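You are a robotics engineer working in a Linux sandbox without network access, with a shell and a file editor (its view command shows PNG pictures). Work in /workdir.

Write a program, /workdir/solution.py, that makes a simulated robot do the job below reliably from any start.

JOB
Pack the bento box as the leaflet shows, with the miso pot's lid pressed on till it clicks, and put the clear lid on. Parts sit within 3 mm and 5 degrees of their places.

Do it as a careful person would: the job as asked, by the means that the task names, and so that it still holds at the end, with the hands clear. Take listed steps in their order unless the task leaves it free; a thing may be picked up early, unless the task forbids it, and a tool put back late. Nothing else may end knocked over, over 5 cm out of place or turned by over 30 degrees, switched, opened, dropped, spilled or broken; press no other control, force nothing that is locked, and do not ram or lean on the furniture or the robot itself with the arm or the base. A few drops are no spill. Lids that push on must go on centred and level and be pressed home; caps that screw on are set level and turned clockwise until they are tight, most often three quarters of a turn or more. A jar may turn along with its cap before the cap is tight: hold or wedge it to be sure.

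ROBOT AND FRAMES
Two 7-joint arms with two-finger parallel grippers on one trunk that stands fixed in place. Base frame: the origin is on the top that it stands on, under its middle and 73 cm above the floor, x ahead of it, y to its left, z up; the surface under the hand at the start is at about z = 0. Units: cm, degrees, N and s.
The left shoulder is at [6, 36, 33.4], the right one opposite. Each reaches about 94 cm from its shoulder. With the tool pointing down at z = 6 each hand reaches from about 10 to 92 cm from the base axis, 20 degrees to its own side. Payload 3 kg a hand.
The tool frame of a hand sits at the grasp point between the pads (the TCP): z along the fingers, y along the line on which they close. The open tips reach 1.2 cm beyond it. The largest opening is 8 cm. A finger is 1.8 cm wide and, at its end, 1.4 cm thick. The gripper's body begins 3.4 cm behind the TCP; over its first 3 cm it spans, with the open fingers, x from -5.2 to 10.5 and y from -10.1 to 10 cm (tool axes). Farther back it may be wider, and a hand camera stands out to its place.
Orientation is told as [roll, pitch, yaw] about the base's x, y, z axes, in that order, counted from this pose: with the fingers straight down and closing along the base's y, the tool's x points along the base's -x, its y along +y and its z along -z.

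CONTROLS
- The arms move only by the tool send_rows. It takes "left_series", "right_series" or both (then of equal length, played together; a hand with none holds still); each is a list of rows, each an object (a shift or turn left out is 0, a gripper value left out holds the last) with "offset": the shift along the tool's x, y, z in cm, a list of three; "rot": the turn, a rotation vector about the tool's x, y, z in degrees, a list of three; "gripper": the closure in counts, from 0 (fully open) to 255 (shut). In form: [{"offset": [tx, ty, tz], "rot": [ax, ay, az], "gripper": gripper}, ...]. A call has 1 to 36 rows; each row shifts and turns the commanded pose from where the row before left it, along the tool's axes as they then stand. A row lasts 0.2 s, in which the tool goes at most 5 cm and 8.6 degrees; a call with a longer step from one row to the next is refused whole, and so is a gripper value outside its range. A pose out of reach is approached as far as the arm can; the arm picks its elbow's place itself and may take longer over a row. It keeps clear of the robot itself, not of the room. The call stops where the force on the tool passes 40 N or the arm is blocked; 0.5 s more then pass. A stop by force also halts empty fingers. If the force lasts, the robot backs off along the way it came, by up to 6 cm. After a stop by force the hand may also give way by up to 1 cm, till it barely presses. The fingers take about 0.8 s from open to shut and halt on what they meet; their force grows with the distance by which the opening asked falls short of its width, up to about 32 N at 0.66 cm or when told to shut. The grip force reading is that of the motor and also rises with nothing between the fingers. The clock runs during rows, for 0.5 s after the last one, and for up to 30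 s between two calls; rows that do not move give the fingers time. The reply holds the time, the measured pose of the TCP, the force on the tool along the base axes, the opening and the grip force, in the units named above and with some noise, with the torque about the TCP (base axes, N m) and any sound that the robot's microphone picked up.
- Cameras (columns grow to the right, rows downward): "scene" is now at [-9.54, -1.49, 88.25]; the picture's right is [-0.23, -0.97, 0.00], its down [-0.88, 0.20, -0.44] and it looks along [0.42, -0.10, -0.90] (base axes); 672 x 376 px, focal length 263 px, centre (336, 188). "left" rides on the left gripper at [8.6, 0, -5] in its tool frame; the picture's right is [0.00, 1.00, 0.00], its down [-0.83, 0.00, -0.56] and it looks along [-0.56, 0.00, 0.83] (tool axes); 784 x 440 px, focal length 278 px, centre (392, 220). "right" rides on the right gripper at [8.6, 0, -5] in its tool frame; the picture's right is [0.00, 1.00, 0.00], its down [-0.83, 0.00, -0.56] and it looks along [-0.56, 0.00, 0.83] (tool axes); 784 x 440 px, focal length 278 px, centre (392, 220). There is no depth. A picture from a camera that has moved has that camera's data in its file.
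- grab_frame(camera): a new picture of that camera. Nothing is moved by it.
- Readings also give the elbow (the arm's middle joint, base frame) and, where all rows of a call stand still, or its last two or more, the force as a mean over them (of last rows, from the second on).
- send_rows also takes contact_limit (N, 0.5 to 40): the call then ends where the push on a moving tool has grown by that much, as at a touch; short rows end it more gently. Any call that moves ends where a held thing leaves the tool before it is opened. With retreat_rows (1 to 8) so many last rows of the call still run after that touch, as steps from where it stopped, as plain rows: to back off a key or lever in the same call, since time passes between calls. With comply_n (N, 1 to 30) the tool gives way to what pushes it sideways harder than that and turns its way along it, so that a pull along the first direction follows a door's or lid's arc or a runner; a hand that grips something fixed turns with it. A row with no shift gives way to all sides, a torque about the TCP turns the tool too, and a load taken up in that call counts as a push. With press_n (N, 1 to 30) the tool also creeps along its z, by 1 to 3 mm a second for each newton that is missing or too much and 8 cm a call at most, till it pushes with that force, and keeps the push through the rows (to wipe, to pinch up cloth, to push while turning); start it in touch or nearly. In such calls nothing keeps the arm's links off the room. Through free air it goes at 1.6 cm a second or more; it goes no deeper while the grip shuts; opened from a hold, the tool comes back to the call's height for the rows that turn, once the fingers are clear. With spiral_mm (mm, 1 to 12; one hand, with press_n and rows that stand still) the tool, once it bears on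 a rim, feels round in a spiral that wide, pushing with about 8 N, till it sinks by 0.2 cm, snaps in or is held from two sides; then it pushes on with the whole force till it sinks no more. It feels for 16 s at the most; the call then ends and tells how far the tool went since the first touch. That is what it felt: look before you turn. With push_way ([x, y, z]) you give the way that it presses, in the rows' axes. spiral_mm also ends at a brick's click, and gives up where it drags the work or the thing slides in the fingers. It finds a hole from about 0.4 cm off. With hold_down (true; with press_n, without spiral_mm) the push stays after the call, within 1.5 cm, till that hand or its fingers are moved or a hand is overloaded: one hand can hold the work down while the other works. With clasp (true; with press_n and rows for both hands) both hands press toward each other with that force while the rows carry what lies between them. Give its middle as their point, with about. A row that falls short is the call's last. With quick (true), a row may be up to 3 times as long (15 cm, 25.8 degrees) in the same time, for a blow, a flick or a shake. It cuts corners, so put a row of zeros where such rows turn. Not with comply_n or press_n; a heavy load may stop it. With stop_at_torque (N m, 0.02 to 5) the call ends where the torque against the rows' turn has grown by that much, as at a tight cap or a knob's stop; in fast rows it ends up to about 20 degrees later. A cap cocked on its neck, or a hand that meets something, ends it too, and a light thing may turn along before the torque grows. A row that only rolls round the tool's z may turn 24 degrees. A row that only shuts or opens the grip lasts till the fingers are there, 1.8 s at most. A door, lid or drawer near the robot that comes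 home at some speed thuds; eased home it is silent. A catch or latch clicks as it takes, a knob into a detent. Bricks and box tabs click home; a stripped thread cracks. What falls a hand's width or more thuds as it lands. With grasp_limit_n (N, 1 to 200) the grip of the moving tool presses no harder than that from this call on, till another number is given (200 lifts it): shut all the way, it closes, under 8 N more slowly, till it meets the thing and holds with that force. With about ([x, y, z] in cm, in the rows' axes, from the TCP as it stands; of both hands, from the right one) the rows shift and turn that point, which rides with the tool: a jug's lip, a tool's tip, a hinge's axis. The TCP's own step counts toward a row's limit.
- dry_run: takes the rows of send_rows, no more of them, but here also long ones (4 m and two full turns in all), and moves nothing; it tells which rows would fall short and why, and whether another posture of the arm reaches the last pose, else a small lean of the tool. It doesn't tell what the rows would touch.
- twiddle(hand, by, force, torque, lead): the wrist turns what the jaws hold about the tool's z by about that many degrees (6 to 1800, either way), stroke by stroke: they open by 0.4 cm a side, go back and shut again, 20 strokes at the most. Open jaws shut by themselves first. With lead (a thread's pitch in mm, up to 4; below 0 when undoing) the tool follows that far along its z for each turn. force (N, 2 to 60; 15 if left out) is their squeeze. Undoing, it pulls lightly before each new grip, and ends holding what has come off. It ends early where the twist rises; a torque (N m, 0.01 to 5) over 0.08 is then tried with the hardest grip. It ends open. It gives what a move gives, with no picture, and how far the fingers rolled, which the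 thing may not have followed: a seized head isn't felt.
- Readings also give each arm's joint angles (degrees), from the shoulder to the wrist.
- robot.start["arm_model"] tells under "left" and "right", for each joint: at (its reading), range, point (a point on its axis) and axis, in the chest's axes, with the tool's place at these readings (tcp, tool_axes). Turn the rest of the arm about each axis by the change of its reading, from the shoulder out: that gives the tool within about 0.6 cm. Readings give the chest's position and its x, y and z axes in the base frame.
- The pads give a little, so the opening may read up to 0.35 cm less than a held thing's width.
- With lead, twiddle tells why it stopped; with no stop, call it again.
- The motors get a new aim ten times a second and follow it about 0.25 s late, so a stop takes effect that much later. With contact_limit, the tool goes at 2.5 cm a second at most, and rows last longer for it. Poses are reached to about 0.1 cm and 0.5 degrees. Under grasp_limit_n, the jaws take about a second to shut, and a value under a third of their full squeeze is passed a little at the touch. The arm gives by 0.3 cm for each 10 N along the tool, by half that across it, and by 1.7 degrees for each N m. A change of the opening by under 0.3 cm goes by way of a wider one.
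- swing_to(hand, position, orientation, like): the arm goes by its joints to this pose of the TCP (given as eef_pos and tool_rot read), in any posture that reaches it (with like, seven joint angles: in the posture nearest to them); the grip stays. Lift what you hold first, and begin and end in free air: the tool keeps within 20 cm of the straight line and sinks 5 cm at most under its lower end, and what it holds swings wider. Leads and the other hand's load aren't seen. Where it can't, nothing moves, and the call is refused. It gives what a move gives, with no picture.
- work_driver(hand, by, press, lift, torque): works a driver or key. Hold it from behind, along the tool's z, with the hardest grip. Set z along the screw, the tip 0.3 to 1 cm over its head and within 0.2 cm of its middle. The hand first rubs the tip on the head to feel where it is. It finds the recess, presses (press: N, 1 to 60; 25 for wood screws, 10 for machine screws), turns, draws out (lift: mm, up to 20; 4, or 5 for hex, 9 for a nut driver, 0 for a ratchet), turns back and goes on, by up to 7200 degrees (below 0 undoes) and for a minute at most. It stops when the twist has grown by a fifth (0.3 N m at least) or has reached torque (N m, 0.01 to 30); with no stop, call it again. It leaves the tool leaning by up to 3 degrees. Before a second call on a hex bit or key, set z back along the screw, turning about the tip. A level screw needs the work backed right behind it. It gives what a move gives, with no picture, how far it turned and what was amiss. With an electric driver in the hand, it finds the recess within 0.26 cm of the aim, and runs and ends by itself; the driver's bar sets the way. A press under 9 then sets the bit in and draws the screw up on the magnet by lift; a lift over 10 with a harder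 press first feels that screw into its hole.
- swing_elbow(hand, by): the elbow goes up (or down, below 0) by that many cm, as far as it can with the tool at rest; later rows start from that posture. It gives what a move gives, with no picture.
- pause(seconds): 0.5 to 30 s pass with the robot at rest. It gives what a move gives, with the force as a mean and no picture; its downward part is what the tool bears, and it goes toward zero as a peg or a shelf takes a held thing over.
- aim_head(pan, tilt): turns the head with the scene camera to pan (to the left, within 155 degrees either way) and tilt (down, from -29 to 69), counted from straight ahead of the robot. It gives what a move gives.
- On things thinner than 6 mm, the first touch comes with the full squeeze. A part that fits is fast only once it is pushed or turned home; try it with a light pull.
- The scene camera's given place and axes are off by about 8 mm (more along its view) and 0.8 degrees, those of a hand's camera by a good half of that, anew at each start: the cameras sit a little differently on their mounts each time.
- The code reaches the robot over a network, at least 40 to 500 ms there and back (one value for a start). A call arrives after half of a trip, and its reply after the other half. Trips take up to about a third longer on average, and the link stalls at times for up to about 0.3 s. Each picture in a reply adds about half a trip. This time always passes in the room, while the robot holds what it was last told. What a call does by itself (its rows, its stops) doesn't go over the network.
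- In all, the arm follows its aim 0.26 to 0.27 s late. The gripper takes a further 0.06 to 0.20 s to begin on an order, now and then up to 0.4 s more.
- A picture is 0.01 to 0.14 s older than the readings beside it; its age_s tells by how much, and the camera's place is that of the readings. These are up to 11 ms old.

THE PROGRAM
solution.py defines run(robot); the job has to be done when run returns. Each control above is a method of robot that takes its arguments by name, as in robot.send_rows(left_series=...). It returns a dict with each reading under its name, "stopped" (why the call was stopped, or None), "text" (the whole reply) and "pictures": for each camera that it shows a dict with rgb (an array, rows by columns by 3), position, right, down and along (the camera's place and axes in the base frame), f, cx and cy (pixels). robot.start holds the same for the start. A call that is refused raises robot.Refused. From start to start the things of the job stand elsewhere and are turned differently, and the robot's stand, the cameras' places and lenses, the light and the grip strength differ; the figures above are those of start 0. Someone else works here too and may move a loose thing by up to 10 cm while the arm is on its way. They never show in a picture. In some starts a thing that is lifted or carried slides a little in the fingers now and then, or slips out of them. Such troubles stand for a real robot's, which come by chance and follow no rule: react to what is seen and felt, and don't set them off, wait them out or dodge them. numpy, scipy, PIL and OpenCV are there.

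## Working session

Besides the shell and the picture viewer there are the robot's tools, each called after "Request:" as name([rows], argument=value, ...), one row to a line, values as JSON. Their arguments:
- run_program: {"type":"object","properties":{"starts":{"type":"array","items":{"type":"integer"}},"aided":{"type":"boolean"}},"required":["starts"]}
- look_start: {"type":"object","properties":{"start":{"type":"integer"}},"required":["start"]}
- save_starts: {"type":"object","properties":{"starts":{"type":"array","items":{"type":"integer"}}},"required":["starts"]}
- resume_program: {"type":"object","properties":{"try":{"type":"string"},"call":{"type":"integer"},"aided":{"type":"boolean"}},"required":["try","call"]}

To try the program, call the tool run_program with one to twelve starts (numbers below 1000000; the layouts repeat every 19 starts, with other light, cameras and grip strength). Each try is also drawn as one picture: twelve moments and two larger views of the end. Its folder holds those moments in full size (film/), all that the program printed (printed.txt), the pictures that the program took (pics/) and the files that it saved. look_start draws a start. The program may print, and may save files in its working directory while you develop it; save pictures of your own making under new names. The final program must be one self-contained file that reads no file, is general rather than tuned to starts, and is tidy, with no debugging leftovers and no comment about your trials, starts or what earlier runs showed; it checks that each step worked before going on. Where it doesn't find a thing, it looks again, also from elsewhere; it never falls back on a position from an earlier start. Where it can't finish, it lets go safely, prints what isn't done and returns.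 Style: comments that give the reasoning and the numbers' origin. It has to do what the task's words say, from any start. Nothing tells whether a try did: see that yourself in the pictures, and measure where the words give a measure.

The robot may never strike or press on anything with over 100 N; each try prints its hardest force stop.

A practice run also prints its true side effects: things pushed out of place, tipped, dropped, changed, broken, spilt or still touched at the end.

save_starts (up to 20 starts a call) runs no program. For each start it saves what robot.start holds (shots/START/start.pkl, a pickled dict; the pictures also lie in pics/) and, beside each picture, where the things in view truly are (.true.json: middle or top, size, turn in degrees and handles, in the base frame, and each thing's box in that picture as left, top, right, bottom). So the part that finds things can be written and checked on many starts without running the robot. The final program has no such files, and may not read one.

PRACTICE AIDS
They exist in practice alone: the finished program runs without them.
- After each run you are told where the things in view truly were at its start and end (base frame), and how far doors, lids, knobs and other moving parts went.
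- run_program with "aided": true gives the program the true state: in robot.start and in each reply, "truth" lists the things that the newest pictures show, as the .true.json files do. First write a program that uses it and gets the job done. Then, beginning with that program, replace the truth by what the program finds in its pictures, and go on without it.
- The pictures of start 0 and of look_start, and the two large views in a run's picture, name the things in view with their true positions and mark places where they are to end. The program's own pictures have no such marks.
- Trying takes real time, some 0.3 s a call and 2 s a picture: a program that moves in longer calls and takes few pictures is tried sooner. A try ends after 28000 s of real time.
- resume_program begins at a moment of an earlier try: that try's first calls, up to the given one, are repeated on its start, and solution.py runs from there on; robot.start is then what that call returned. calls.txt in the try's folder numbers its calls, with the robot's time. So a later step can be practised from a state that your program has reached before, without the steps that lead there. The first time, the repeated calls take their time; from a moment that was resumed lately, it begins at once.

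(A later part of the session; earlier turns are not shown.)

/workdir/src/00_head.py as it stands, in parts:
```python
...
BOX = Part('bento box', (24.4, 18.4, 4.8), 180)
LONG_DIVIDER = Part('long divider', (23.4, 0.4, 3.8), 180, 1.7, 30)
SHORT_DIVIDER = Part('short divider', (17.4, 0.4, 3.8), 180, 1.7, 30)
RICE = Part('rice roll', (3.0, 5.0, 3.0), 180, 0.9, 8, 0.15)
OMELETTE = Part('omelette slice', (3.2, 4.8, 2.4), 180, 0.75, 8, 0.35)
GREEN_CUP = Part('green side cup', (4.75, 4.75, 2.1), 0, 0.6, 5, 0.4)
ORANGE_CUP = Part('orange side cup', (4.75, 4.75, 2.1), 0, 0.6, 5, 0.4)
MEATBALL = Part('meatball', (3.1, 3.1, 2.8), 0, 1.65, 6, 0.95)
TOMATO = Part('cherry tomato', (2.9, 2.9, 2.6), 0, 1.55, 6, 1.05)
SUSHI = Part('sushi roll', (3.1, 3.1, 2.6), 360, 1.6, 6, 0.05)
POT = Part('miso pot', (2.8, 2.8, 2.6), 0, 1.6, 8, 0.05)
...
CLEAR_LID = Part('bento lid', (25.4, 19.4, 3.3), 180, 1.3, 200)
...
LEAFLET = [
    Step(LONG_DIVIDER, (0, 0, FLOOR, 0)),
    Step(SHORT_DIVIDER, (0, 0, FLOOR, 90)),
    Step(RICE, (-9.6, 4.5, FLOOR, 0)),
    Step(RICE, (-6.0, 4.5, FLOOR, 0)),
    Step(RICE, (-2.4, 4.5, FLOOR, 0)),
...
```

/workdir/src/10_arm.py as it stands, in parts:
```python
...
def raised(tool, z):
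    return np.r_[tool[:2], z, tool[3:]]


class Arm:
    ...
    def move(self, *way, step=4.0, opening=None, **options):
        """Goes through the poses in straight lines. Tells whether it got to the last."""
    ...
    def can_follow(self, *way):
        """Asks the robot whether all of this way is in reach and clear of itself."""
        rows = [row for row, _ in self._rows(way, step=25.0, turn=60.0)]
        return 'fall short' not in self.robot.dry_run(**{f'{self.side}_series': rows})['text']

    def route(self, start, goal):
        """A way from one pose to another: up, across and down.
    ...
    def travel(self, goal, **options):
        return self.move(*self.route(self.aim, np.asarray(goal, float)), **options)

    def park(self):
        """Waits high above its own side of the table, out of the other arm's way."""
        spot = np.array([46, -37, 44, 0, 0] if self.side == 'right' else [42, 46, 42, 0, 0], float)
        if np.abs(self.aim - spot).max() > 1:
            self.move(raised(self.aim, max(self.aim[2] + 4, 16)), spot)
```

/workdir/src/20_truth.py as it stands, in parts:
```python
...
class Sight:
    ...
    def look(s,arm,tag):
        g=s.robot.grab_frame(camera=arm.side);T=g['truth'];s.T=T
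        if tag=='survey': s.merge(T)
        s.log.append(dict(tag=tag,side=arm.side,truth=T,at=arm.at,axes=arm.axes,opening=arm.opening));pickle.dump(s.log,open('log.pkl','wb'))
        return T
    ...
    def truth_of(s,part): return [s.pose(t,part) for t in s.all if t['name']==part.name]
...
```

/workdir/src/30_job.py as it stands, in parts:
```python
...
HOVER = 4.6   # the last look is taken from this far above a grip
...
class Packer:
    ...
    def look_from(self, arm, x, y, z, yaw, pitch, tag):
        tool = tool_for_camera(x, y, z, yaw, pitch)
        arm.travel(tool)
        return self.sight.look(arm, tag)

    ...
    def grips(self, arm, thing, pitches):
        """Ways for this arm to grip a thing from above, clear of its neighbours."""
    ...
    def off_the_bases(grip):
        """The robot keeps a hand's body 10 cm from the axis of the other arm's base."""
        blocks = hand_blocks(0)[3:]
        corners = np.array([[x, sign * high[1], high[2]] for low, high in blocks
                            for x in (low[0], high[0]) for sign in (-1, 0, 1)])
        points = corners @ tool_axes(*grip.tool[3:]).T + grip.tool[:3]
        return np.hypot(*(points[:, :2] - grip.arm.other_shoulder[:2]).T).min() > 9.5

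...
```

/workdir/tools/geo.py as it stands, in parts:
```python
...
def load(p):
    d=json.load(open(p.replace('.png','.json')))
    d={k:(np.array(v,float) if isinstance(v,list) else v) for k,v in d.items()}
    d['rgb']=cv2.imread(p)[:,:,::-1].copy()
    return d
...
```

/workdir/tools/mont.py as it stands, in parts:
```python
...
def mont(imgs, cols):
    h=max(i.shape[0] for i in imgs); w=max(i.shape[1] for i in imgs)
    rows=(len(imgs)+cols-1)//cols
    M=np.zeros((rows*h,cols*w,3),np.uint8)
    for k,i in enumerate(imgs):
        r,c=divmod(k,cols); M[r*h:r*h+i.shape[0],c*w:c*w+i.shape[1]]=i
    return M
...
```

```bash
cd /workdir && cut -c1-170 runs/012_start3/printed.txt | head -60; python3 - <<'E'
import pickle
L=pickle.load(open('runs/012_start3/log.pkl','rb'))
print(len(L),sorted({t['name'] for l in L for t in l['truth']}))
E
```

```text
pick long divider [ 47.6 -39.    1.  -93. ] right [ 47.6 -39.    4.3  87.    0. ] 1.7999999999999998 put [30.7 -3.3  3.8 94.   0. ] True
carried True 0.37 slide [ 0.    0.06 -0.11 -0.1 ]
down False [ 0.08 -0.06  3.84  0.    0.1 ] [ 0.   0.4 -0.1]
trim False [ 0.08 -0.06  3.84  0.    0.1 ] [ 0.   0.4 -0.1]
open [ 0.08 -0.1   3.81  0.1  -0.4 ] [ 0.13  0.22 -0.26] 1.15
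RESULT long divider True [0.11 0.09 0.   0.  ] ([30.8, -3.4, 4.5], -86.0, 11, [0.5, 8.6])
pick short divider [ 44.  -38.9   1.  -93. ] right [ 43.9 -40.9   4.3  87.    0. ] 1.7999999999999998 put [28.7  -3.44  3.8   4.    0.  ] True
carried True 0.33 slide [ 0.04  0.   -0.07  0.3 ]
down False [-0.07  0.06  1.87  0.1   0.  ] [ 0.2 -0.4  1.9]
trim False [-0.07  0.06  1.87  0.1   0.  ] [ 0.2 -0.4  1.9]
open [-0.07  0.05  1.86  0.1   0.  ] [0.27 0.29 0.22] 1.12
RESULT short divider True [   0.     0.     1.2 -180. ] ([30.7, -3.2, 4.2], -176.0, 4, [1.7, 6.6])
pick rice roll [  37.6   16.4    0.8 -103. ] right [37.6 16.4  4.1 77.   0. ] 6.4 put [34.52  6.69  3.8  94.    0.  ] True
carried False 3.26 slide [  7.46  -3.    -6.15 -14.  ]
TEXT  joints allow a turn about the tool's z of: [190.0, -220.0]
chest position: [-0.01, -0.01, 33.4]
chest axes: [[1.0, -0.0001, 0.0], [0.0001, 1.0, 0.0], [0.0, 0.0, 1.0]]
head pan, tilt: [-2.1, 60.5]
stopped in row 7 (right hand): the held thing left the tool; the commanded pose is now the measured one
LOST [  38.1   16.5    0.8 -104. ] ([38.1, 16.5, 2.3], -104.0, 0, [0.8, 3.8])
pick rice roll [  38.1   16.5    0.8 -104. ] right [38.1 16.5  4.1 76.   0. ] 6.4 put [34.52  6.69  3.8  94.    0.  ] True
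carried True 4.94 slide [ 0.06  0.04 -0.02  0.  ]
down True [-0.05  0.29  0.31 -0.2   0.  ] [ 0.3  0.5 -0.7]
trim True [ 0.04  0.01  0.03 -0.2   0.  ] [-0.4  0.1 -0.5]
open [ 0.03  0.01  0.03 -0.2   0.  ] [-0.06  0.37  0.19] 5.42
RESULT rice roll True [-0.01 -0.02  0.    0.  ] ([34.6, 6.7, 2.0], -86.0, 0, [0.5, 3.5])
pick rice roll [  39.    22.7    0.8 -103. ] right [39.  22.7  4.1 77.   0. ] 6.4 put [34.87  3.1   3.8  94.    0.  ] True
carried True 4.95 slide [ 0.04  0.03 -0.01  0.  ]
down True [-0.    0.2   0.45  0.    0.  ] [0.  0.3 0.2]
trim True [-0.   -0.04 -0.05  0.    0.5 ] [ 0.4 -0.3 -0.7]
open [-0.   -0.02 -0.04  0.    0.5 ] [-0.43 -0.15  0.11] 5.46
RESULT rice roll True [-0.01 -0.07  0.    0.  ] ([35.0, 3.1, 2.0], -86.0, 0, [0.5, 3.5])
pick rice roll [  40.5   29.1    0.8 -103. ] right [40.5 29.1  4.1 77.   0. ] 6.4 put [35.32 -0.49  3.8  94.    0.  ] True
carried True 4.97 slide [-0.01 -0.06 -0.02  0.  ]
down True [ 0.05  0.08  0.4  -0.1   0.  ] [-0.3  0.7  0.3]
trim True [0.03 0.03 0.03 0.4  0.  ] [-0.3  0.1 -0.3]
open [0.03 0.03 0.03 0.3  0.  ] [-0.02 -0.28 -0.25] 5.36
RESULT rice roll True [-0.   -0.12  0.    0.  ] ([35.4, -0.5, 2.0], -86.0, 0, [0.5, 3.5])
pick omelette slice [  29.6   18.3    0.8 -103. ] right [29.6  18.3   3.65 77.    0.  ] 6.199999999999999 put [26.13  4.77  3.35 94.    0.  ] True
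carried True 4.76 slide [-0.01 -0.04 -0.25 -0.1 ]
down False [ 0.12  0.04  1.75  0.1  -0.1 ] [ 0.1  0.7 -0.3]
trim False [ 0.12  0.04  1.75  0.1  -0.1 ] [ 0.1  0.7 -0.3]
open [ 0.13 -0.1   1.78  0.1  -0.1 ] [-0.33 -0.17  0.64] 5.24
RESULT omelette slice True [0.08 0.16 0.   0.  ] ([26.3, 4.7, 1.7], -86.0, 0, [0.5, 2.9])
pick omelette slice [  31.    24.6    0.8 -103. ] right [31.   24.6   3.65 77.    0.  ] 6.199999999999999 put [26.45  0.18  3.35 94.    0.  ] True
carried True 4.76 slide [ 0.03  0.06 -0.01  0.3 ]
down False [ 0.02 -0.06  1.78  0.2  -0.1 ] [-0.4 -0.1  0.3]
trim False [ 0.02 -0.06  1.78  0.2  -0.1 ] [-0.4 -0.1  0.3]
open [ 0.02 -0.06  1.78  0.2  -0.1 ] [-0.17  0.22  0.21] 5.17
RESULT omelette slice True [0.18 0.03 0.   0.  ] ([26.5, 0.1, 1.7], -86.0, 0, [0.5, 2.9])
pick orange side cup [ 45.1  -0.6   0.  -87. ] right [45.1 -0.6  2.7  3.   0. ] 6.15 put [ 36.3  -11.46   3.2   94.     0.  ] True
carried True 4.73 slide [-0.03  0.05 -0.02  0.1 ]
down True [-0.11 -0.07  0.31  0.2   0.  ] [-0.2  0.4  0.5]
trim True [-0.    0.1   0.01  0.2   0.  ] [0.  0.2 0. ]
open [-0.01  0.09  0.02  0.1   0.  ] [-0.57  0.32  0.51] 5.14
RESULT orange side cup True [-0.17 -0.08  0.   90.  ] ([36.3, -11.4, 1.5], 4.0, 0, [0.5, 2.6])
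pick green side cup [ 45.7   7.    0.  -93. ] right [45.7  7.   2.7 -3.   0. ] 6.15 put [36.02 -6.18  3.2  94.    0.  ] True
carried True 4.7 slide [-0.   -0.03  0.01 -0.2 ]
down True [-0.22  0.03  0.4   0.2  -0.1 ] [-0.9 -0.4  0. ]
trim False [ 0.04  0.04 -0.04 -0.   -0.1 ] [ 0.4  0.7 -0.4]
74 ['bento box', 'bento lid', 'cherry tomato', 'green side cup', 'long divider', 'meatball', 'miso pot', 'omelette slice', 'orange side cup', 'rice roll', 'short divider', 'sushi roll']
```

View /workdir/runs/012_start3/film.png

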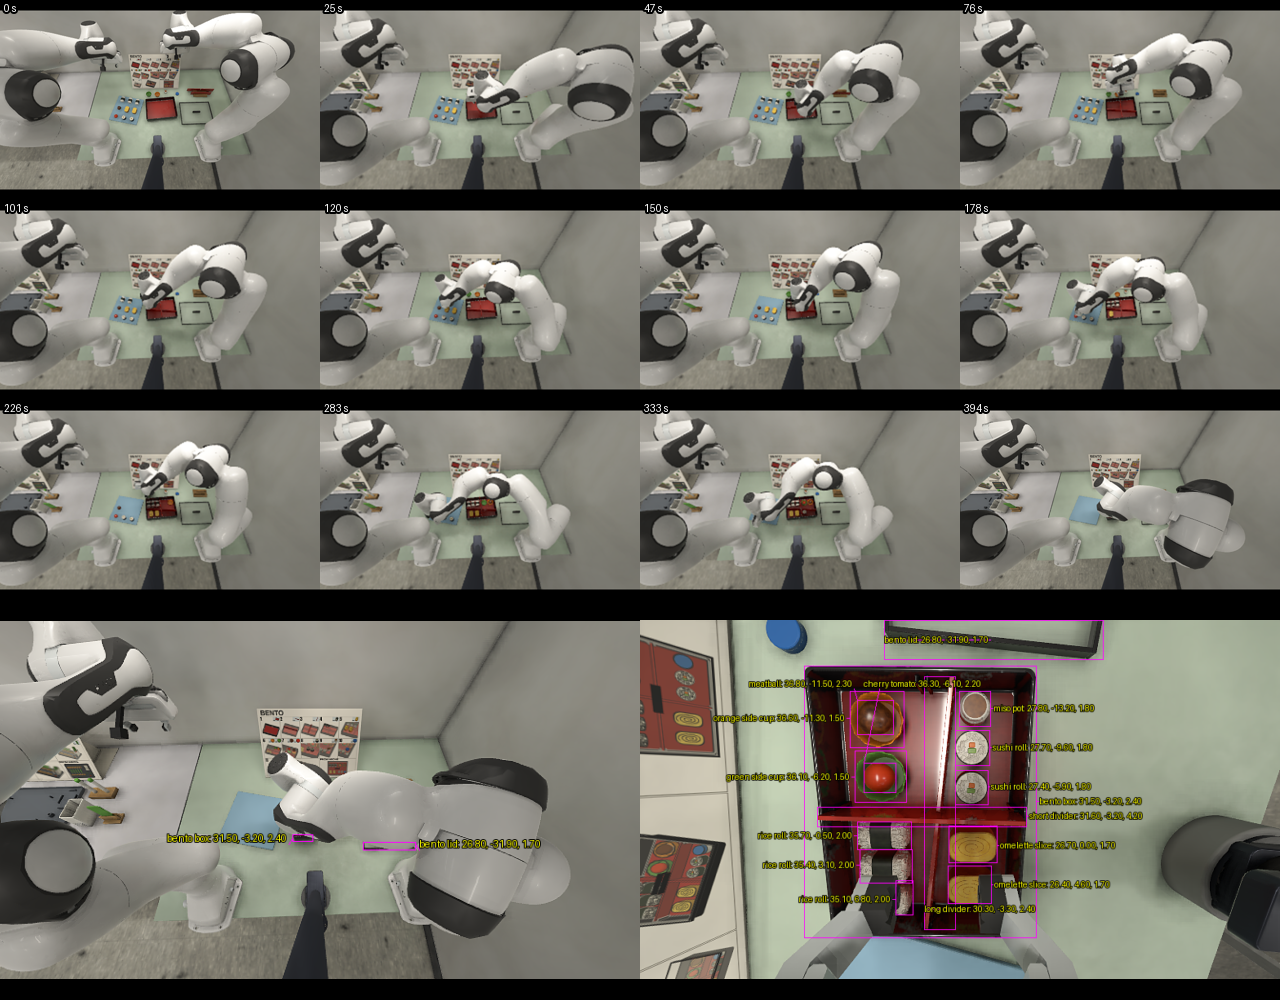

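```bash
cd /workdir && cat > tools/runlog.py <<'E'
import pickle,glob,json,cv2,numpy as np
def runlog(run):
    d=glob.glob(f'/workdir/runs/{run}_*')[0]
    L=pickle.load(open(d+'/log.pkl','rb'))
    F=[f for f in sorted(glob.glob(d+'/pics/*.png')) if '/000_' not in f and 'scene' not in f]
    for l,f in zip(L,F): l['file']=f
    return L
def picture(f):
    d=json.load(open(f.replace('.png','.json')))
    d={k:(np.array(v,float) if isinstance(v,list) else v) for k,v in d.items()}
    d['rgb']=cv2.imread(f)[:,:,::-1].copy()
    return d
E
python3 - <<'E'
import sys;sys.path.insert(0,'tools')
from runlog import *;from mont import mont
L=runlog('012');print([(i,l['tag']) for i,l in enumerate(L)][:30])
cv2.imwrite('view/a.png',mont([cv2.imread(L[i]['file'])[::-1,::-1] for i in (0,1,2,3,4,5)],2))
E
```

```text
[(0, 'survey'), (1, 'survey'), (2, 'survey'), (3, 'calib'), (4, 'calib'), (5, 'calib'), (6, 'calib'), (7, 'calib'), (8, 'hover'), (9, 'grip'), (10, 'carry'), (11, 'check'), (12, 'hover'), (13, 'grip'), (14, 'carry'), (15, 'check'), (16, 'hover'), (17, 'grip'), (18, 'carry'), (19, 'lost'), (20, 'hover'), (21, 'grip'), (22, 'carry'), (23, 'check'), (24, 'hover'), (25, 'grip'), (26, 'carry'), (27, 'check'), (28, 'hover'), (29, 'grip')]
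```

View /workdir/view/a.png

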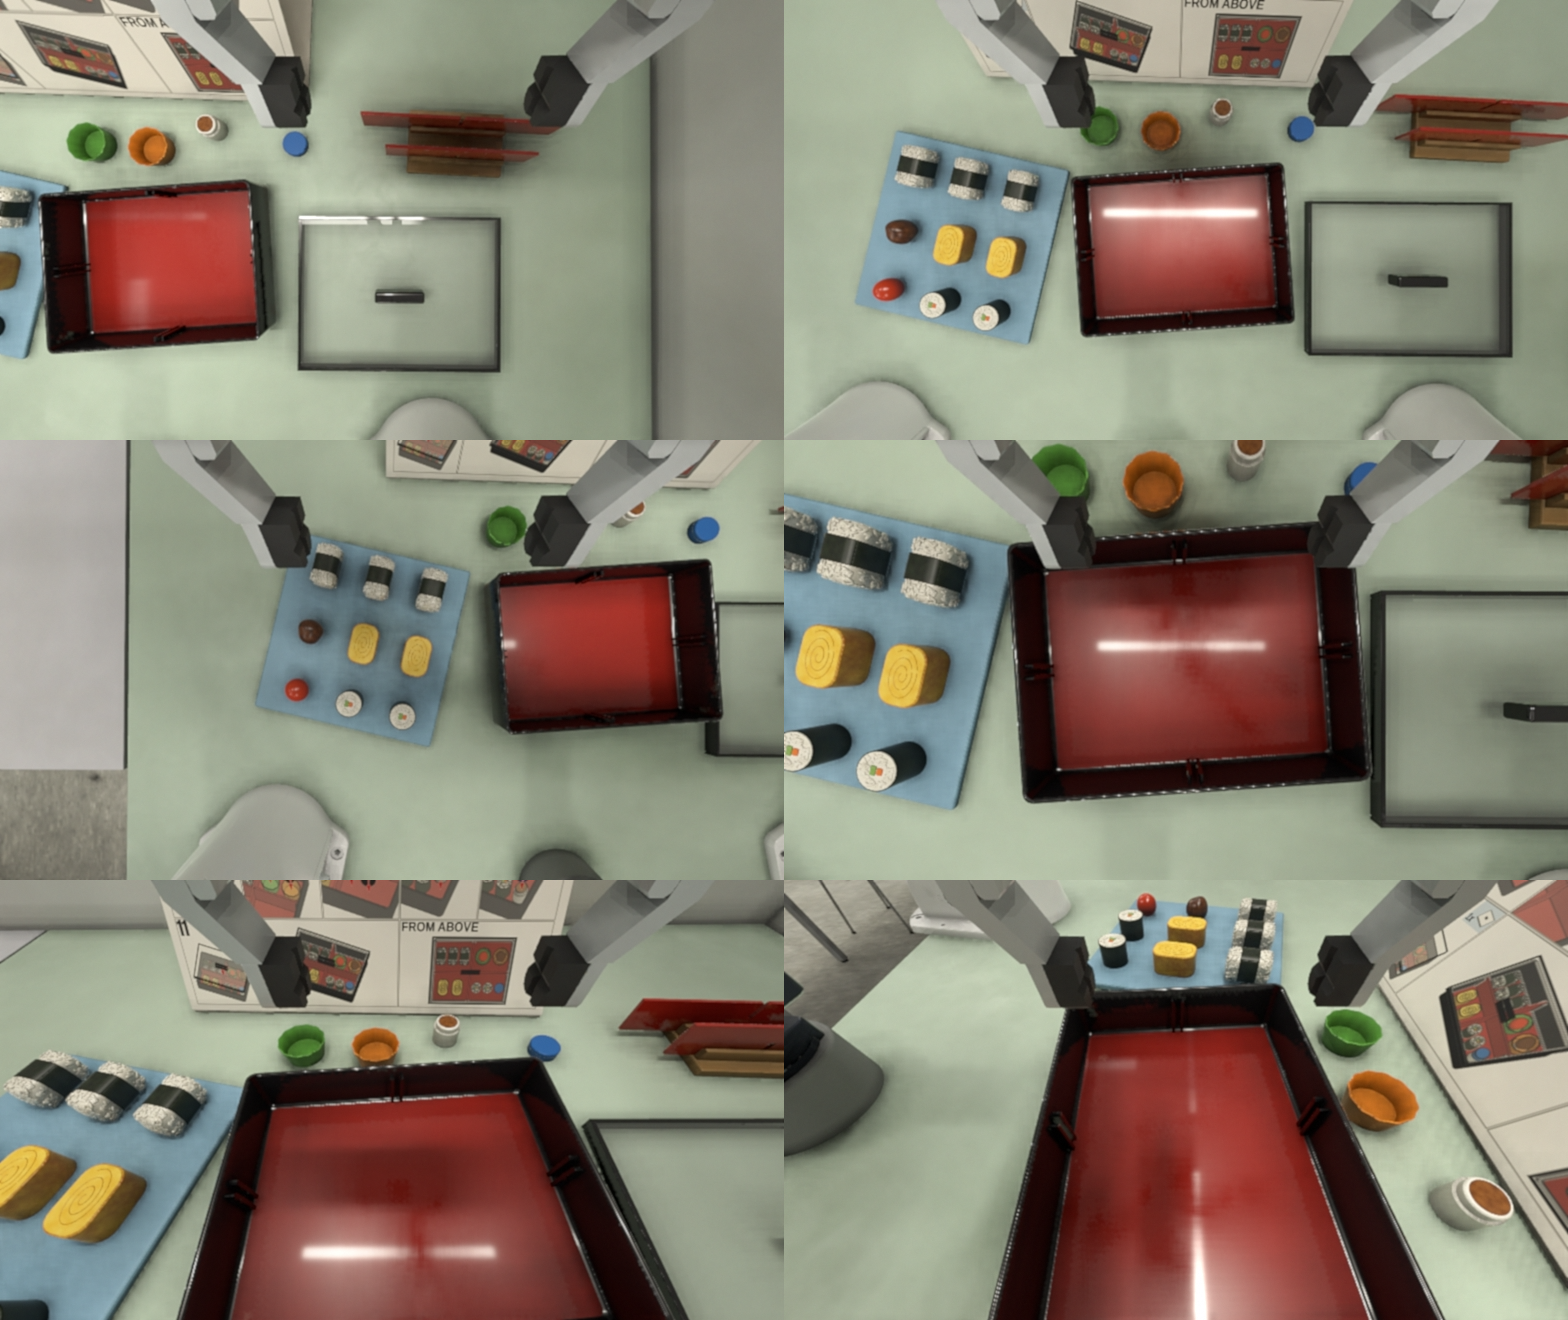

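```bash
cd /workdir && cat > dev/collect.py <<'E'
def run(robot):
    P=Packer(robot);S=P.sight;R=P.arms['right'];L=P.arms['left']
    L.park();R.move(raised(R.aim,36))
    for x,y,z in ((38,-5,40),(40,-33,34),(31,20,34)):
        P.look_from(R,x,y,z,0,34,'survey');print(R.joints)
    P.box=S.truth_of(BOX)[0]
    P.things=[[p,q] for p in {s.part for s in LEAFLET}|{CLEAR_LID} for q in S.truth_of(p)]
    def calib(arm):
        s=arm.sign
        for dx,dy,z,yaw,pitch in ((3,0,26,0,34),(0,-11*s,20,90*s,0),(0,-3*s,30,90*s,24),(9,0,21,180*s,0)):
            P.look_from(arm,P.box[0]+dx,P.box[1]+dy,z,yaw,pitch,'calib');print(arm.joints)
    def hover(arm,part):
        for t in P.things:
            if t[0] is part:
                G=sorted((g for g in P.grips(arm,t,(0,-18,-31)) if P.off_the_bases(g)),key=P.effort)
                if G and arm.can_follow(*arm.route(arm.aim,G[0].tool)):
                    arm.travel(raised(G[0].tool,G[0].tool[2]+HOVER),opening=G[0].opening);S.look(arm,'hover '+part.name);print(part.name,G[0].tool,arm.joints)
                else: print('cannot',part.name,t[1],G[:1])
                return
    calib(R)
    for part in (LONG_DIVIDER,SHORT_DIVIDER,POT,ORANGE_CUP,GREEN_CUP,RICE,OMELETTE,SUSHI,MEATBALL,TOMATO): hover(R,part)
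    R.park();print('park',R.joints)
    calib(L);hover(L,POT)
    print(' '*1500)
E
cat src/00_head.py src/10_arm.py src/20_truth.py src/30_job.py dev/collect.py > solution.py
```

```text
(no output)
```

Request:
run_program(starts=[13,15,17,10], aided=true)

```text
start 13: the program ran to its end; ended at 78 s after 53 calls; force stops 0; side effects: none; picture: runs/013_start13/film.png
truly, at the start (base frame, cm): bento box middle [25.7, -4.0, 2.4], turned -82.0 degrees; long divider middle [49.1, -33.5, 2.9], turned -90.0 degrees; short divider middle [45.5, -33.5, 2.9], turned -90.0 degrees; rice roll middle [34.1, 32.0, 2.3], turned -99.0 degrees; rice roll middle [33.1, 25.5, 2.3], turned -99.0 degrees; rice roll middle [32.0, 19.1, 2.3], turned -99.0 degrees; omelette slice middle [25.0, 26.8, 2.0], turned -99.0 degrees; omelette slice middle [23.9, 20.4, 2.0], turned -99.0 degrees; sushi roll middle [17.8, 28.0, 2.1], turned -99.0 degrees; sushi roll middle [16.7, 21.5, 2.1], turned -99.0 degrees; cherry tomato middle [18.8, 34.6, 2.1], turned -99.0 degrees; meatball middle [26.0, 33.4, 2.2], turned -99.0 degrees; green side cup middle [46.0, 11.9, 1.0], turned -84.0 degrees; orange side cup middle [48.6, -0.6, 1.0], turned -90.0 degrees; miso pot middle [41.9, -7.7, 1.3], turned -74.0 degrees; bento lid middle [27.1, -35.5, 1.7], turned -120.0 degrees
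truly, at the end (base frame, cm): bento box middle [25.7, -4.0, 2.4], turned -82.0 degrees; long divider middle [49.1, -33.5, 2.9], turned -90.0 degrees; short divider middle [45.5, -33.5, 2.9], turned -90.0 degrees; rice roll middle [34.1, 32.0, 2.3], turned -99.0 degrees; rice roll middle [33.1, 25.5, 2.3], turned -99.0 degrees; rice roll middle [32.0, 19.1, 2.3], turned -99.0 degrees; omelette slice middle [25.0, 26.8, 2.0], turned -99.0 degrees; omelette slice middle [23.9, 20.4, 2.0], turned -99.0 degrees; sushi roll middle [17.8, 28.0, 2.1], turned -99.0 degrees; sushi roll middle [16.7, 21.5, 2.1], turned -99.0 degrees; cherry tomato middle [18.8, 34.6, 2.1], turned -99.0 degrees; meatball middle [26.0, 33.4, 2.2], turned -99.0 degrees; green side cup middle [46.0, 11.9, 1.0], turned -84.0 degrees; orange side cup middle [48.6, -0.6, 1.0], turned -90.0 degrees; miso pot middle [41.9, -7.7, 1.3], turned -74.0 degrees; bento lid middle [27.1, -35.5, 1.7], turned -120.0 degrees
7.0, -10.1, 144.6, 9.3, 19.0, 30.5]
orange side cup [48.6 -0.6  2.7  0.   0. ] [51.5, 26.8, -11.1, 125.5, 10.5, 28.6, 32.2]
green side cup [46.  11.9  2.7  6.   0. ] [57.4, 34.9, -7.5, 110.0, 7.2, 35.5, 39.4]
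rice roll [34.1 32.   4.1 81.   0. ] [62.0, 50.7, 7.4, 78.6, -7.5, 51.1, -9.7]
omelette slice [25.   26.8   3.65 81.    0.  ] [60.8, 38.9, 13.4, 102.1, -13.1, 40.8, 0.3]
sushi roll [ 17.95  27.8    2.94 126.   -18.  ] [47.4, 40.7, 30.3, 113.0, -12.3, 20.5, -45.3]
cannot meatball [ 26.   33.4   0.8 -99. ] [Grip(arm=<<run_path>.Arm object at 0x7f2c6889d400>, tool=array([26.  , 33.4 ,  3.15, 96.  ,  0.  ]), width=3.1, opening=4.5)]
cannot cherry tomato [ 18.8  34.6   0.8 -99. ] []
park [-11.7, -29.3, 8.2, 131.4, 4.2, 77.6, -5.3]
[17.2, 18.0, 31.4, 123.7, 17.3, 65.2, 38.7]
[22.7, -1.5, 40.0, 151.9, 1.3, 29.1, -28.7]
[27.7, 10.8, 42.0, 123.2, -15.6, 72.6, -11.4]
[22.4, 0.9, 40.8, 147.3, -1.6, 31.9, -115.8]
miso pot [41.9 -7.7  2.2  1.   0. ] [43.3, 28.5, 6.8, 123.0, -6.9, 28.9, 56.5]

start 15: the program ran to its end; ended at 91 s after 58 calls; force stops 0; side effects: none; picture: runs/013_start15/film.png
truly, at the start (base frame, cm): bento box middle [31.4, -0.4, 2.4], turned -92.0 degrees; long divider middle [49.6, -38.5, 2.9], turned -84.0 degrees; short divider middle [46.0, -38.8, 2.9], turned -84.0 degrees; rice roll middle [42.3, 32.0, 2.3], turned -89.0 degrees; rice roll middle [42.4, 25.5, 2.3], turned -89.0 degrees; rice roll middle [42.5, 19.0, 2.3], turned -89.0 degrees; omelette slice middle [34.2, 25.4, 2.0], turned -89.0 degrees; omelette slice middle [34.3, 18.9, 2.0], turned -89.0 degrees; sushi roll middle [26.9, 25.3, 2.1], turned -89.0 degrees; sushi roll middle [27.0, 18.8, 2.1], turned -89.0 degrees; cherry tomato middle [26.8, 32.0, 2.1], turned -89.0 degrees; meatball middle [34.1, 32.1, 2.2], turned -89.0 degrees; green side cup middle [47.6, 7.7, 1.0], turned -76.0 degrees; orange side cup middle [47.3, -2.2, 1.0], turned -61.0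 degrees; miso pot middle [48.0, -10.7, 1.3], turned -86.0 degrees; bento lid middle [30.0, -37.1, 1.7], turned -88.0 degrees
truly, at the end (base frame, cm): bento box middle [31.4, -0.4, 2.4], turned -92.0 degrees; long divider middle [49.6, -38.5, 2.9], turned -84.0 degrees; short divider middle [46.0, -38.8, 2.9], turned -84.0 degrees; rice roll middle [42.3, 32.0, 2.3], turned -89.0 degrees; rice roll middle [42.4, 25.5, 2.3], turned -89.0 degrees; rice roll middle [42.5, 19.0, 2.3], turned -89.0 degrees; omelette slice middle [34.2, 25.4, 2.0], turned -89.0 degrees; omelette slice middle [34.3, 18.9, 2.0], turned -89.0 degrees; sushi roll middle [26.9, 25.3, 2.1], turned -89.0 degrees; sushi roll middle [27.0, 18.8, 2.1], turned -89.0 degrees; cherry tomato middle [26.8, 32.0, 2.1], turned -89.0 degrees; meatball middle [34.1, 32.1, 2.2], turned -89.0 degrees; green side cup middle [47.6, 7.7, 1.0], turned -76.0 degrees; orange side cup middle [47.3, -2.2, 1.0], turned -61.0 degrees; miso pot middle [48.0, -10.7, 1.3], turned -86.0 degrees; bento lid middle [30.0, -37.1, 1.7], turned -88.0 degrees
o pot [ 48.  -10.7   2.2   4.    0. ] [39.0, 20.1, -6.9, 138.8, 6.7, 21.3, 22.2]
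orange side cup [47.3 -2.2  2.7 -1.   0. ] [47.8, 23.9, -7.9, 130.0, 7.0, 26.4, 35.4]
green side cup [47.6  7.7  2.7 -1.   0. ] [52.4, 32.7, -5.8, 114.6, 5.7, 33.0, 43.9]
rice roll [42.3 32.   4.1 91.   0. ] [54.4, 60.3, 12.5, 61.6, -12.6, 59.5, -23.8]
omelette slice [34.2  25.4   3.65 91.    0.  ] [54.8, 42.0, 12.0, 95.8, -11.7, 43.5, -18.6]
sushi roll [26.9 25.3  3.  91.   0. ] [58.9, 38.7, 13.1, 103.8, -12.9, 39.1, -11.7]
meatball [34.1  32.1   3.15 91.    0.  ] [58.2, 52.8, 12.5, 77.2, -12.6, 51.5, -17.2]
cherry tomato [26.8  32.    3.05 91.    0.  ] [62.1, 47.8, 13.4, 86.8, -13.7, 46.7, -10.3]
park [15.1, -30.4, -13.1, 131.8, -6.4, 78.0, 5.1]
[21.2, 19.0, 19.9, 119.1, 16.5, 70.0, 32.1]
[25.7, -1.2, 27.8, 151.8, 0.7, 29.2, -37.1]
[30.4, 7.7, 31.3, 125.5, -15.8, 70.3, -19.2]
[26.4, 1.0, 28.2, 147.4, -0.9, 31.8, -124.8]
miso pot [ 48.  -10.7   2.2   4.    0. ] [48.9, 36.3, -1.0, 108.3, 1.2, 35.4, 51.1]

start 17: the program ran to its end; ended at 82 s after 58 calls; force stops 0; side effects: none; picture: runs/013_start17/film.png
truly, at the start (base frame, cm): bento box middle [30.6, -14.1, 2.4], turned -92.0 degrees; long divider middle [52.1, -47.0, 2.9], turned -120.0 degrees; short divider middle [49.0, -45.3, 2.9], turned -120.0 degrees; rice roll middle [32.5, 20.5, 2.3], turned -103.0 degrees; rice roll middle [31.0, 14.2, 2.3], turned -103.0 degrees; rice roll middle [29.6, 7.8, 2.3], turned -103.0 degrees; omelette slice middle [23.0, 16.0, 2.0], turned -103.0 degrees; omelette slice middle [21.6, 9.7, 2.0], turned -103.0 degrees; sushi roll middle [15.9, 17.6, 2.1], turned -103.0 degrees; sushi roll middle [14.5, 11.3, 2.1], turned -103.0 degrees; cherry tomato middle [17.4, 24.1, 2.1], turned -103.0 degrees; meatball middle [24.5, 22.5, 2.2],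 turned -103.0 degrees; green side cup middle [45.2, -2.8, 1.0], turned -93.0 degrees; orange side cup middle [45.3, -10.7, 1.0], turned -103.0 degrees; miso pot middle [43.7, -19.7, 1.3], turned -66.0 degrees; bento lid middle [30.2, -44.9, 1.7], turned -90.0 degrees
truly, at the end (base frame, cm): bento box middle [30.6, -14.1, 2.4], turned -92.0 degrees; long divider middle [52.1, -47.0, 2.9], turned -120.0 degrees; short divider middle [49.0, -45.3, 2.9], turned -120.0 degrees; rice roll middle [32.5, 20.5, 2.3], turned -103.0 degrees; rice roll middle [31.0, 14.2, 2.3], turned -103.0 degrees; rice roll middle [29.6, 7.8, 2.3], turned -103.0 degrees; omelette slice middle [23.0, 16.0, 2.0], turned -103.0 degrees; omelette slice middle [21.6, 9.7, 2.0], turned -103.0 degrees; sushi roll middle [15.9, 17.6, 2.1], turned -103.0 degrees; sushi roll middle [14.5, 11.3, 2.1], turned -103.0 degrees; cherry tomato middle [17.4, 24.1, 2.1], turned -103.0 degrees; meatball middle [24.5, 22.5, 2.2], turned -103.0 degrees; green side cup middle [45.2, -2.8, 1.0], turned -93.0 degrees; orange side cup middle [45.3, -10.7, 1.0], turned -103.0 degrees; miso pot middle [43.7, -19.7, 1.3], turned -66.0 degrees; bento lid middle [30.2, -44.9, 1.7], turned -90.0 degrees
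t [ 43.7 -19.7   2.2  -6.    0. ] [48.0, 13.3, -20.8, 152.8, 17.6, 15.7, 16.8]
orange side cup [ 45.3 -10.7   2.7   2.    0. ] [54.4, 18.3, -18.6, 142.6, 16.2, 20.9, 19.5]
green side cup [45.2 -2.8  2.7 -3.   0. ] [59.1, 22.9, -16.8, 133.8, 15.1, 24.9, 32.9]
rice roll [32.5 20.5  4.1 77.   0. ] [64.2, 33.2, 0.8, 110.6, -0.7, 36.1, -11.8]
omelette slice [23.   16.    3.65 77.    0.  ] [71.1, 24.3, 0.9, 127.6, -0.7, 27.9, -4.5]
sushi roll [15.9 17.6  3.  92.   0. ] [73.8, 24.8, 5.4, 128.1, -5.1, 27.3, -9.1]
meatball [24.5  22.5   3.15 92.    0.  ] [69.2, 33.0, 3.2, 112.7, -3.2, 34.4, -17.6]
cherry tomato [17.4  24.1   3.05 92.    0.  ] [69.2, 33.1, 10.2, 113.1, -10.1, 34.8, -6.1]
park [12.8, -29.3, -11.8, 131.6, -5.7, 77.5, 3.8]
[30.7, 33.6, 22.6, 98.0, 14.8, 72.9, 45.0]
[29.4, 16.8, 32.8, 129.7, -14.9, 36.9, -17.3]
[42.5, 29.5, 30.2, 96.2, -21.7, 82.3, -9.9]
[17.3, 23.5, 46.7, 124.0, -25.7, 42.2, -99.1]
miso pot [ 43.7 -19.7   2.2  -6.    0. ] [49.2, 42.3, 7.5, 97.1, -7.7, 40.9, 54.7]

start 10: the program ran to its end; ended at 77 s after 53 calls; force stops 0; side effects: none; picture: runs/013_start10/film.png
truly, at the start (base frame, cm): bento box middle [29.0, 5.7, 2.4], turned -82.0 degrees; long divider middle [45.5, -22.7, 2.9], turned -84.0 degrees; short divider middle [41.9, -23.0, 2.9], turned -84.0 degrees; rice roll middle [35.6, 42.2, 2.3], turned -84.0 degrees; rice roll middle [36.3, 35.8, 2.3], turned -84.0 degrees; rice roll middle [36.9, 29.3, 2.3], turned -84.0 degrees; omelette slice middle [28.1, 34.9, 2.0], turned -84.0 degrees; omelette slice middle [28.8, 28.5, 2.0], turned -84.0 degrees; sushi roll middle [20.8, 34.2, 2.1], turned -84.0 degrees; sushi roll middle [21.5, 27.7, 2.1], turned -84.0 degrees; meatball middle [27.4, 41.6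, 2.2], turned -84.0 degrees; green side cup middle [46.4, 19.3, 1.0], turned -107.0 degrees; orange side cup middle [46.2, 10.0, 1.0], turned -85.0 degrees; miso pot middle [44.3, 2.8, 1.3], turned -92.0 degrees; bento lid middle [23.2, -26.7, 1.7], turned -96.0 degrees; pot lid middle [46.8, -3.1, 0.6], turned 120.0 degrees
truly, at the end (base frame, cm): bento box middle [29.0, 5.7, 2.4], turned -82.0 degrees; long divider middle [45.5, -22.7, 2.9], turned -84.0 degrees; short divider middle [41.9, -23.0, 2.9], turned -84.0 degrees; rice roll middle [35.6, 42.2, 2.3], turned -84.0 degrees; rice roll middle [36.3, 35.8, 2.3], turned -84.0 degrees; rice roll middle [36.9, 29.3, 2.3], turned -84.0 degrees; omelette slice middle [28.1, 34.9, 2.0], turned -84.0 degrees; omelette slice middle [28.8, 28.5, 2.0], turned -84.0 degrees; sushi roll middle [20.8, 34.2, 2.1], turned -84.0 degrees; sushi roll middle [21.5, 27.7, 2.1], turned -84.0 degrees; cherry tomato middle [20.1, 40.8, 2.1], turned -84.0 degrees; meatball middle [27.4, 41.6, 2.2], turned -84.0 degrees; green side cup middle [46.4, 19.3, 1.0], turned -107.0 degrees; orange side cup middle [46.2, 10.0, 1.0], turned -85.0 degrees; miso pot middle [44.3, 2.8, 1.3], turned -92.0 degrees; bento lid middle [23.2, -26.7, 1.7], turned -96.0 degrees
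7.5, 5.0, 26.4, 44.3]
orange side cup [46.2 10.   2.7  5.   0. ] [52.2, 33.1, -3.3, 113.1, 3.1, 33.9, 41.9]
green side cup [46.4 19.3  2.7 -2.   0. ] [56.8, 43.2, -3.4, 94.3, 3.3, 42.3, 53.7]
cannot rice roll [ 35.6  42.2   0.8 -84. ] []
omelette slice [28.1  34.9   3.65 96.    0.  ] [61.1, 53.9, 16.2, 75.2, -16.5, 53.2, -15.1]
sushi roll [ 20.99  34.04   2.94 141.   -18.  ] [47.3, 52.4, 33.4, 92.0, -14.9, 35.9, -61.6]
meatball [ 27.43  41.35   3.09  96.   -18.  ] [61.7, 59.5, 17.0, 71.7, -11.8, 34.1, -18.9]
cannot cherry tomato [ 20.1  40.8   0.8 -84. ] [Grip(arm=<<run_path>.Arm object at 0x7f45f169d400>, tool=array([ 20.33,  40.7 ,   2.99, 156.  , -18.  ]), width=2.9, opening=4.3)]
park [17.7, -30.2, -15.3, 131.5, -7.7, 77.7, 5.7]
[27.8, 9.7, 9.4, 131.1, 19.7, 68.6, 25.4]
[39.0, -10.9, 12.5, 163.1, 4.6, 27.4, -43.0]
[38.4, -3.7, 21.6, 138.4, -11.6, 66.4, -23.5]
[49.2, -9.0, 3.2, 159.4, 1.2, 29.4, -128.8]
miso pot [44.3  2.8  2.2 -2.   0. ] [50.8, 22.2, -8.9, 135.2, 8.0, 23.0, 33.4]
```

```bash
cd /workdir; ls runs | tail -4; cut -c1-150 runs/013*/printed.txt; grep -h cannot runs/01[4-6]*/printed.txt | cut -c1-250
```

```text
013_start10
013_start13
013_start15
013_start17
[30.1, 6.2, 2.9, 112.8, 17.5, 90.1, 28.6]
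[14.0, -1.0, -10.5, 130.6, 1.9, 84.1, 2.8]
[45.5, 31.3, 11.2, 87.4, 21.9, 82.3, 49.1]
[38.2, 20.5, 8.4, 115.6, 22.4, 69.9, 34.2]
[42.0, 3.4, 17.5, 146.2, -2.3, 30.2, -28.6]
[47.5, 12.9, 19.3, 117.5, -13.8, 73.1, -15.8]
[36.1, 5.5, 24.2, 141.7, -4.1, 33.2, -116.3]
long divider [ 45.5 -22.7   4.3  96.    0. ] [21.5, 8.9, -2.7, 153.0, 1.5, 18.0, -78.4]
short divider [ 42.11 -24.99   4.3   96.     0.  ] [20.5, 4.4, -3.2, 160.0, 1.1, 15.4, -79.7]
miso pot [44.3  2.8  2.2 -2.   0. ] [51.6, 26.1, -5.5, 127.5, 5.0, 26.4, 44.3]
orange side cup [46.2 10.   2.7  5.   0. ] [52.2, 33.1, -3.3, 113.1, 3.1, 33.9, 41.9]
green side cup [46.4 19.3  2.7 -2.   0. ] [56.8, 43.2, -3.4, 94.3, 3.3, 42.3, 53.7]
cannot rice roll [ 35.6  42.2   0.8 -84. ] []
omelette slice [28.1  34.9   3.65 96.    0.  ] [61.1, 53.9, 16.2, 75.2, -16.5, 53.2, -15.1]
sushi roll [ 20.99  34.04   2.94 141.   -18.  ] [47.3, 52.4, 33.4, 92.0, -14.9, 35.9, -61.6]
meatball [ 27.43  41.35   3.09  96.   -18.  ] [61.7, 59.5, 17.0, 71.7, -11.8, 34.1, -18.9]
cannot cherry tomato [ 20.1  40.8   0.8 -84. ] [Grip(arm=<<run_path>.Arm object at 0x7f45f169d400>, tool=array([ 20.33,  40.7 ,   2.99, 156.  , -18.  
park [17.7, -30.2, -15.3, 131.5, -7.7, 77.7, 5.7]
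[27.8, 9.7, 9.4, 131.1, 19.7, 68.6, 25.4]
[39.0, -10.9, 12.5, 163.1, 4.6, 27.4, -43.0]
[38.4, -3.7, 21.6, 138.4, -11.6, 66.4, -23.5]
[49.2, -9.0, 3.2, 159.4, 1.2, 29.4, -128.8]
miso pot [44.3  2.8  2.2 -2.   0. ] [50.8, 22.2, -8.9, 135.2, 8.0, 23.0, 33.4]
                                                                                                                                                      
[21.6, 6.5, 11.9, 112.7, 16.6, 90.0, 29.5]
[5.8, -1.0, -2.4, 130.2, 2.0, 84.6, 2.8]
[38.4, 32.3, 20.1, 87.3, 17.5, 81.8, 52.1]
[25.4, 7.6, 15.9, 134.5, 21.7, 66.1, 28.0]
[39.3, -12.2, 19.1, 164.3, 8.5, 27.2, -39.6]
[37.1, -4.2, 27.6, 138.5, -9.1, 67.1, -20.3]
[49.6, -9.9, 8.9, 160.1, 2.6, 29.6, -124.0]
long divider [ 49.1 -33.5   4.3  90.    0. ] [18.0, 10.6, -13.3, 150.0, 7.7, 19.8, -92.4]
short divider [ 45.5 -35.5   4.3  90.    0. ] [16.8, 6.4, -14.9, 156.7, 6.1, 17.2, -93.8]
miso pot [41.9 -7.7  2.2  1.   0. ] [49.9, 17.0, -10.1, 144.6, 9.3, 19.0, 30.5]
orange side cup [48.6 -0.6  2.7  0.   0. ] [51.5, 26.8, -11.1, 125.5, 10.5, 28.6, 32.2]
green side cup [46.  11.9  2.7  6.   0. ] [57.4, 34.9, -7.5, 110.0, 7.2, 35.5, 39.4]
rice roll [34.1 32.   4.1 81.   0. ] [62.0, 50.7, 7.4, 78.6, -7.5, 51.1, -9.7]
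omelette slice [25.   26.8   3.65 81.    0.  ] [60.8, 38.9, 13.4, 102.1, -13.1, 40.8, 0.3]
sushi roll [ 17.95  27.8    2.94 126.   -18.  ] [47.4, 40.7, 30.3, 113.0, -12.3, 20.5, -45.3]
cannot meatball [ 26.   33.4   0.8 -99. ] [Grip(arm=<<run_path>.Arm object at 0x7f2c6889d400>, tool=array([26.  , 33.4 ,  3.15, 96.  ,  0.  ]), width=
cannot cherry tomato [ 18.8  34.6   0.8 -99. ] []
park [-11.7, -29.3, 8.2, 131.4, 4.2, 77.6, -5.3]
[17.2, 18.0, 31.4, 123.7, 17.3, 65.2, 38.7]
[22.7, -1.5, 40.0, 151.9, 1.3, 29.1, -28.7]
[27.7, 10.8, 42.0, 123.2, -15.6, 72.6, -11.4]
[22.4, 0.9, 40.8, 147.3, -1.6, 31.9, -115.8]
miso pot [41.9 -7.7  2.2  1.   0. ] [43.3, 28.5, 6.8, 123.0, -6.9, 28.9, 56.5]
                                                                                                                                                      
[22.7, 6.8, 10.9, 112.4, 16.7, 90.1, 29.5]
[6.6, -0.7, -3.5, 130.0, 1.8, 84.6, 2.5]
[39.2, 32.6, 19.4, 86.7, 17.8, 82.1, 51.9]
[26.1, 17.2, 14.3, 120.9, 18.5, 70.1, 30.2]
[31.4, -2.0, 21.4, 152.9, 1.5, 28.8, -38.6]
[35.4, 6.4, 25.8, 126.8, -15.0, 69.5, -20.4]
[33.2, -0.6, 20.9, 149.0, 0.6, 31.6, -126.4]
long divider [ 49.6 -38.5   4.3  96.    0. ] [7.8, 10.9, -10.1, 149.1, 6.5, 20.3, -104.0]
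short divider [ 46.21 -40.79   4.3   96.     0.  ] [5.9, 7.3, -11.7, 155.0, 5.6, 17.9, -107.1]
miso pot [ 48.  -10.7   2.2   4.    0. ] [39.0, 20.1, -6.9, 138.8, 6.7, 21.3, 22.2]
orange side cup [47.3 -2.2  2.7 -1.   0. ] [47.8, 23.9, -7.9, 130.0, 7.0, 26.4, 35.4]
green side cup [47.6  7.7  2.7 -1.   0. ] [52.4, 32.7, -5.8, 114.6, 5.7, 33.0, 43.9]
rice roll [42.3 32.   4.1 91.   0. ] [54.4, 60.3, 12.5, 61.6, -12.6, 59.5, -23.8]
omelette slice [34.2  25.4   3.65 91.    0.  ] [54.8, 42.0, 12.0, 95.8, -11.7, 43.5, -18.6]
sushi roll [26.9 25.3  3.  91.   0. ] [58.9, 38.7, 13.1, 103.8, -12.9, 39.1, -11.7]
meatball [34.1  32.1   3.15 91.    0.  ] [58.2, 52.8, 12.5, 77.2, -12.6, 51.5, -17.2]
cherry tomato [26.8  32.    3.05 91.    0.  ] [62.1, 47.8, 13.4, 86.8, -13.7, 46.7, -10.3]
park [15.1, -30.4, -13.1, 131.8, -6.4, 78.0, 5.1]
[21.2, 19.0, 19.9, 119.1, 16.5, 70.0, 32.1]
[25.7, -1.2, 27.8, 151.8, 0.7, 29.2, -37.1]
[30.4, 7.7, 31.3, 125.5, -15.8, 70.3, -19.2]
[26.4, 1.0, 28.2, 147.4, -0.9, 31.8, -124.8]
miso pot [ 48.  -10.7   2.2   4.    0. ] [48.9, 36.3, -1.0, 108.3, 1.2, 35.4, 51.1]
                                                                                                                                                      
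[16.4, 7.1, 16.9, 112.1, 15.9, 90.5, 29.7]
[0.9, -0.6, 2.3, 130.2, 1.9, 84.6, 2.6]
[35.7, 33.0, 23.8, 87.4, 15.8, 81.2, 53.1]
[14.0, 5.4, 13.4, 137.2, 15.2, 68.9, 18.3]
[31.5, -19.5, 8.7, 171.7, 6.7, 27.6, -56.4]
[27.7, -15.6, 24.4, 150.7, -10.1, 62.4, -33.4]
[48.1, -17.8, -8.2, 168.2, -5.4, 29.5, -135.2]
long divider [ 52.1 -47.    4.3  60.    0. ] [13.9, 16.7, -24.8, 141.9, 17.8, 23.9, -86.2]
short divider [ 48.   -47.03   4.3   60.     0.  ] [14.1, 11.9, -26.1, 149.6, 15.6, 20.3, -86.1]
miso pot [ 43.7 -19.7   2.2  -6.    0. ] [48.0, 13.3, -20.8, 152.8, 17.6, 15.7, 16.8]
orange side cup [ 45.3 -10.7   2.7   2.    0. ] [54.4, 18.3, -18.6, 142.6, 16.2, 20.9, 19.5]
green side cup [45.2 -2.8  2.7 -3.   0. ] [59.1, 22.9, -16.8, 133.8, 15.1, 24.9, 32.9]
rice roll [32.5 20.5  4.1 77.   0. ] [64.2, 33.2, 0.8, 110.6, -0.7, 36.1, -11.8]
omelette slice [23.   16.    3.65 77.    0.  ] [71.1, 24.3, 0.9, 127.6, -0.7, 27.9, -4.5]
sushi roll [15.9 17.6  3.  92.   0. ] [73.8, 24.8, 5.4, 128.1, -5.1, 27.3, -9.1]
meatball [24.5  22.5   3.15 92.    0.  ] [69.2, 33.0, 3.2, 112.7, -3.2, 34.4, -17.6]
cherry tomato [17.4  24.1   3.05 92.    0.  ] [69.2, 33.1, 10.2, 113.1, -10.1, 34.8, -6.1]
park [12.8, -29.3, -11.8, 131.6, -5.7, 77.5, 3.8]
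[30.7, 33.6, 22.6, 98.0, 14.8, 72.9, 45.0]
[29.4, 16.8, 32.8, 129.7, -14.9, 36.9, -17.3]
[42.5, 29.5, 30.2, 96.2, -21.7, 82.3, -9.9]
[17.3, 23.5, 46.7, 124.0, -25.7, 42.2, -99.1]
miso pot [ 43.7 -19.7   2.2  -6.    0. ] [49.2, 42.3, 7.5, 97.1, -7.7, 40.9, 54.7]
                                                                                                                                                      grep: runs/01[4-6]*/printed.txt: No such file or directory
```

```bash
cd /workdir && sed -i 's#d=glob.glob(f./workdir/runs/{run}_\*.)\[0\]#d=sorted(glob.glob(f"/workdir/runs/{run}*"))[0]#' tools/runlog.py && python3 - <<'E'
import sys;sys.path.insert(0,'tools')
from runlog import *;from mont import mont
ims=[]
for r,names in (('013_start15',['pot','orange','green','rice','omel','sushi','meat','tomato']),('013_start13',['pot','orange','green','rice','omel','sushi','long','short'])):
    L=runlog(r)
    for n in names:
        l=[l for l in L if n in l['tag']][0]
        i=cv2.imread(l['file'])[::-1,::-1][130:300,292:492]
        ims.append(cv2.resize(i,None,fx=2,fy=2,interpolation=cv2.INTER_CUBIC))
cv2.imwrite('view/a.png',mont(ims,4))
E
```

```text
(no output)
```

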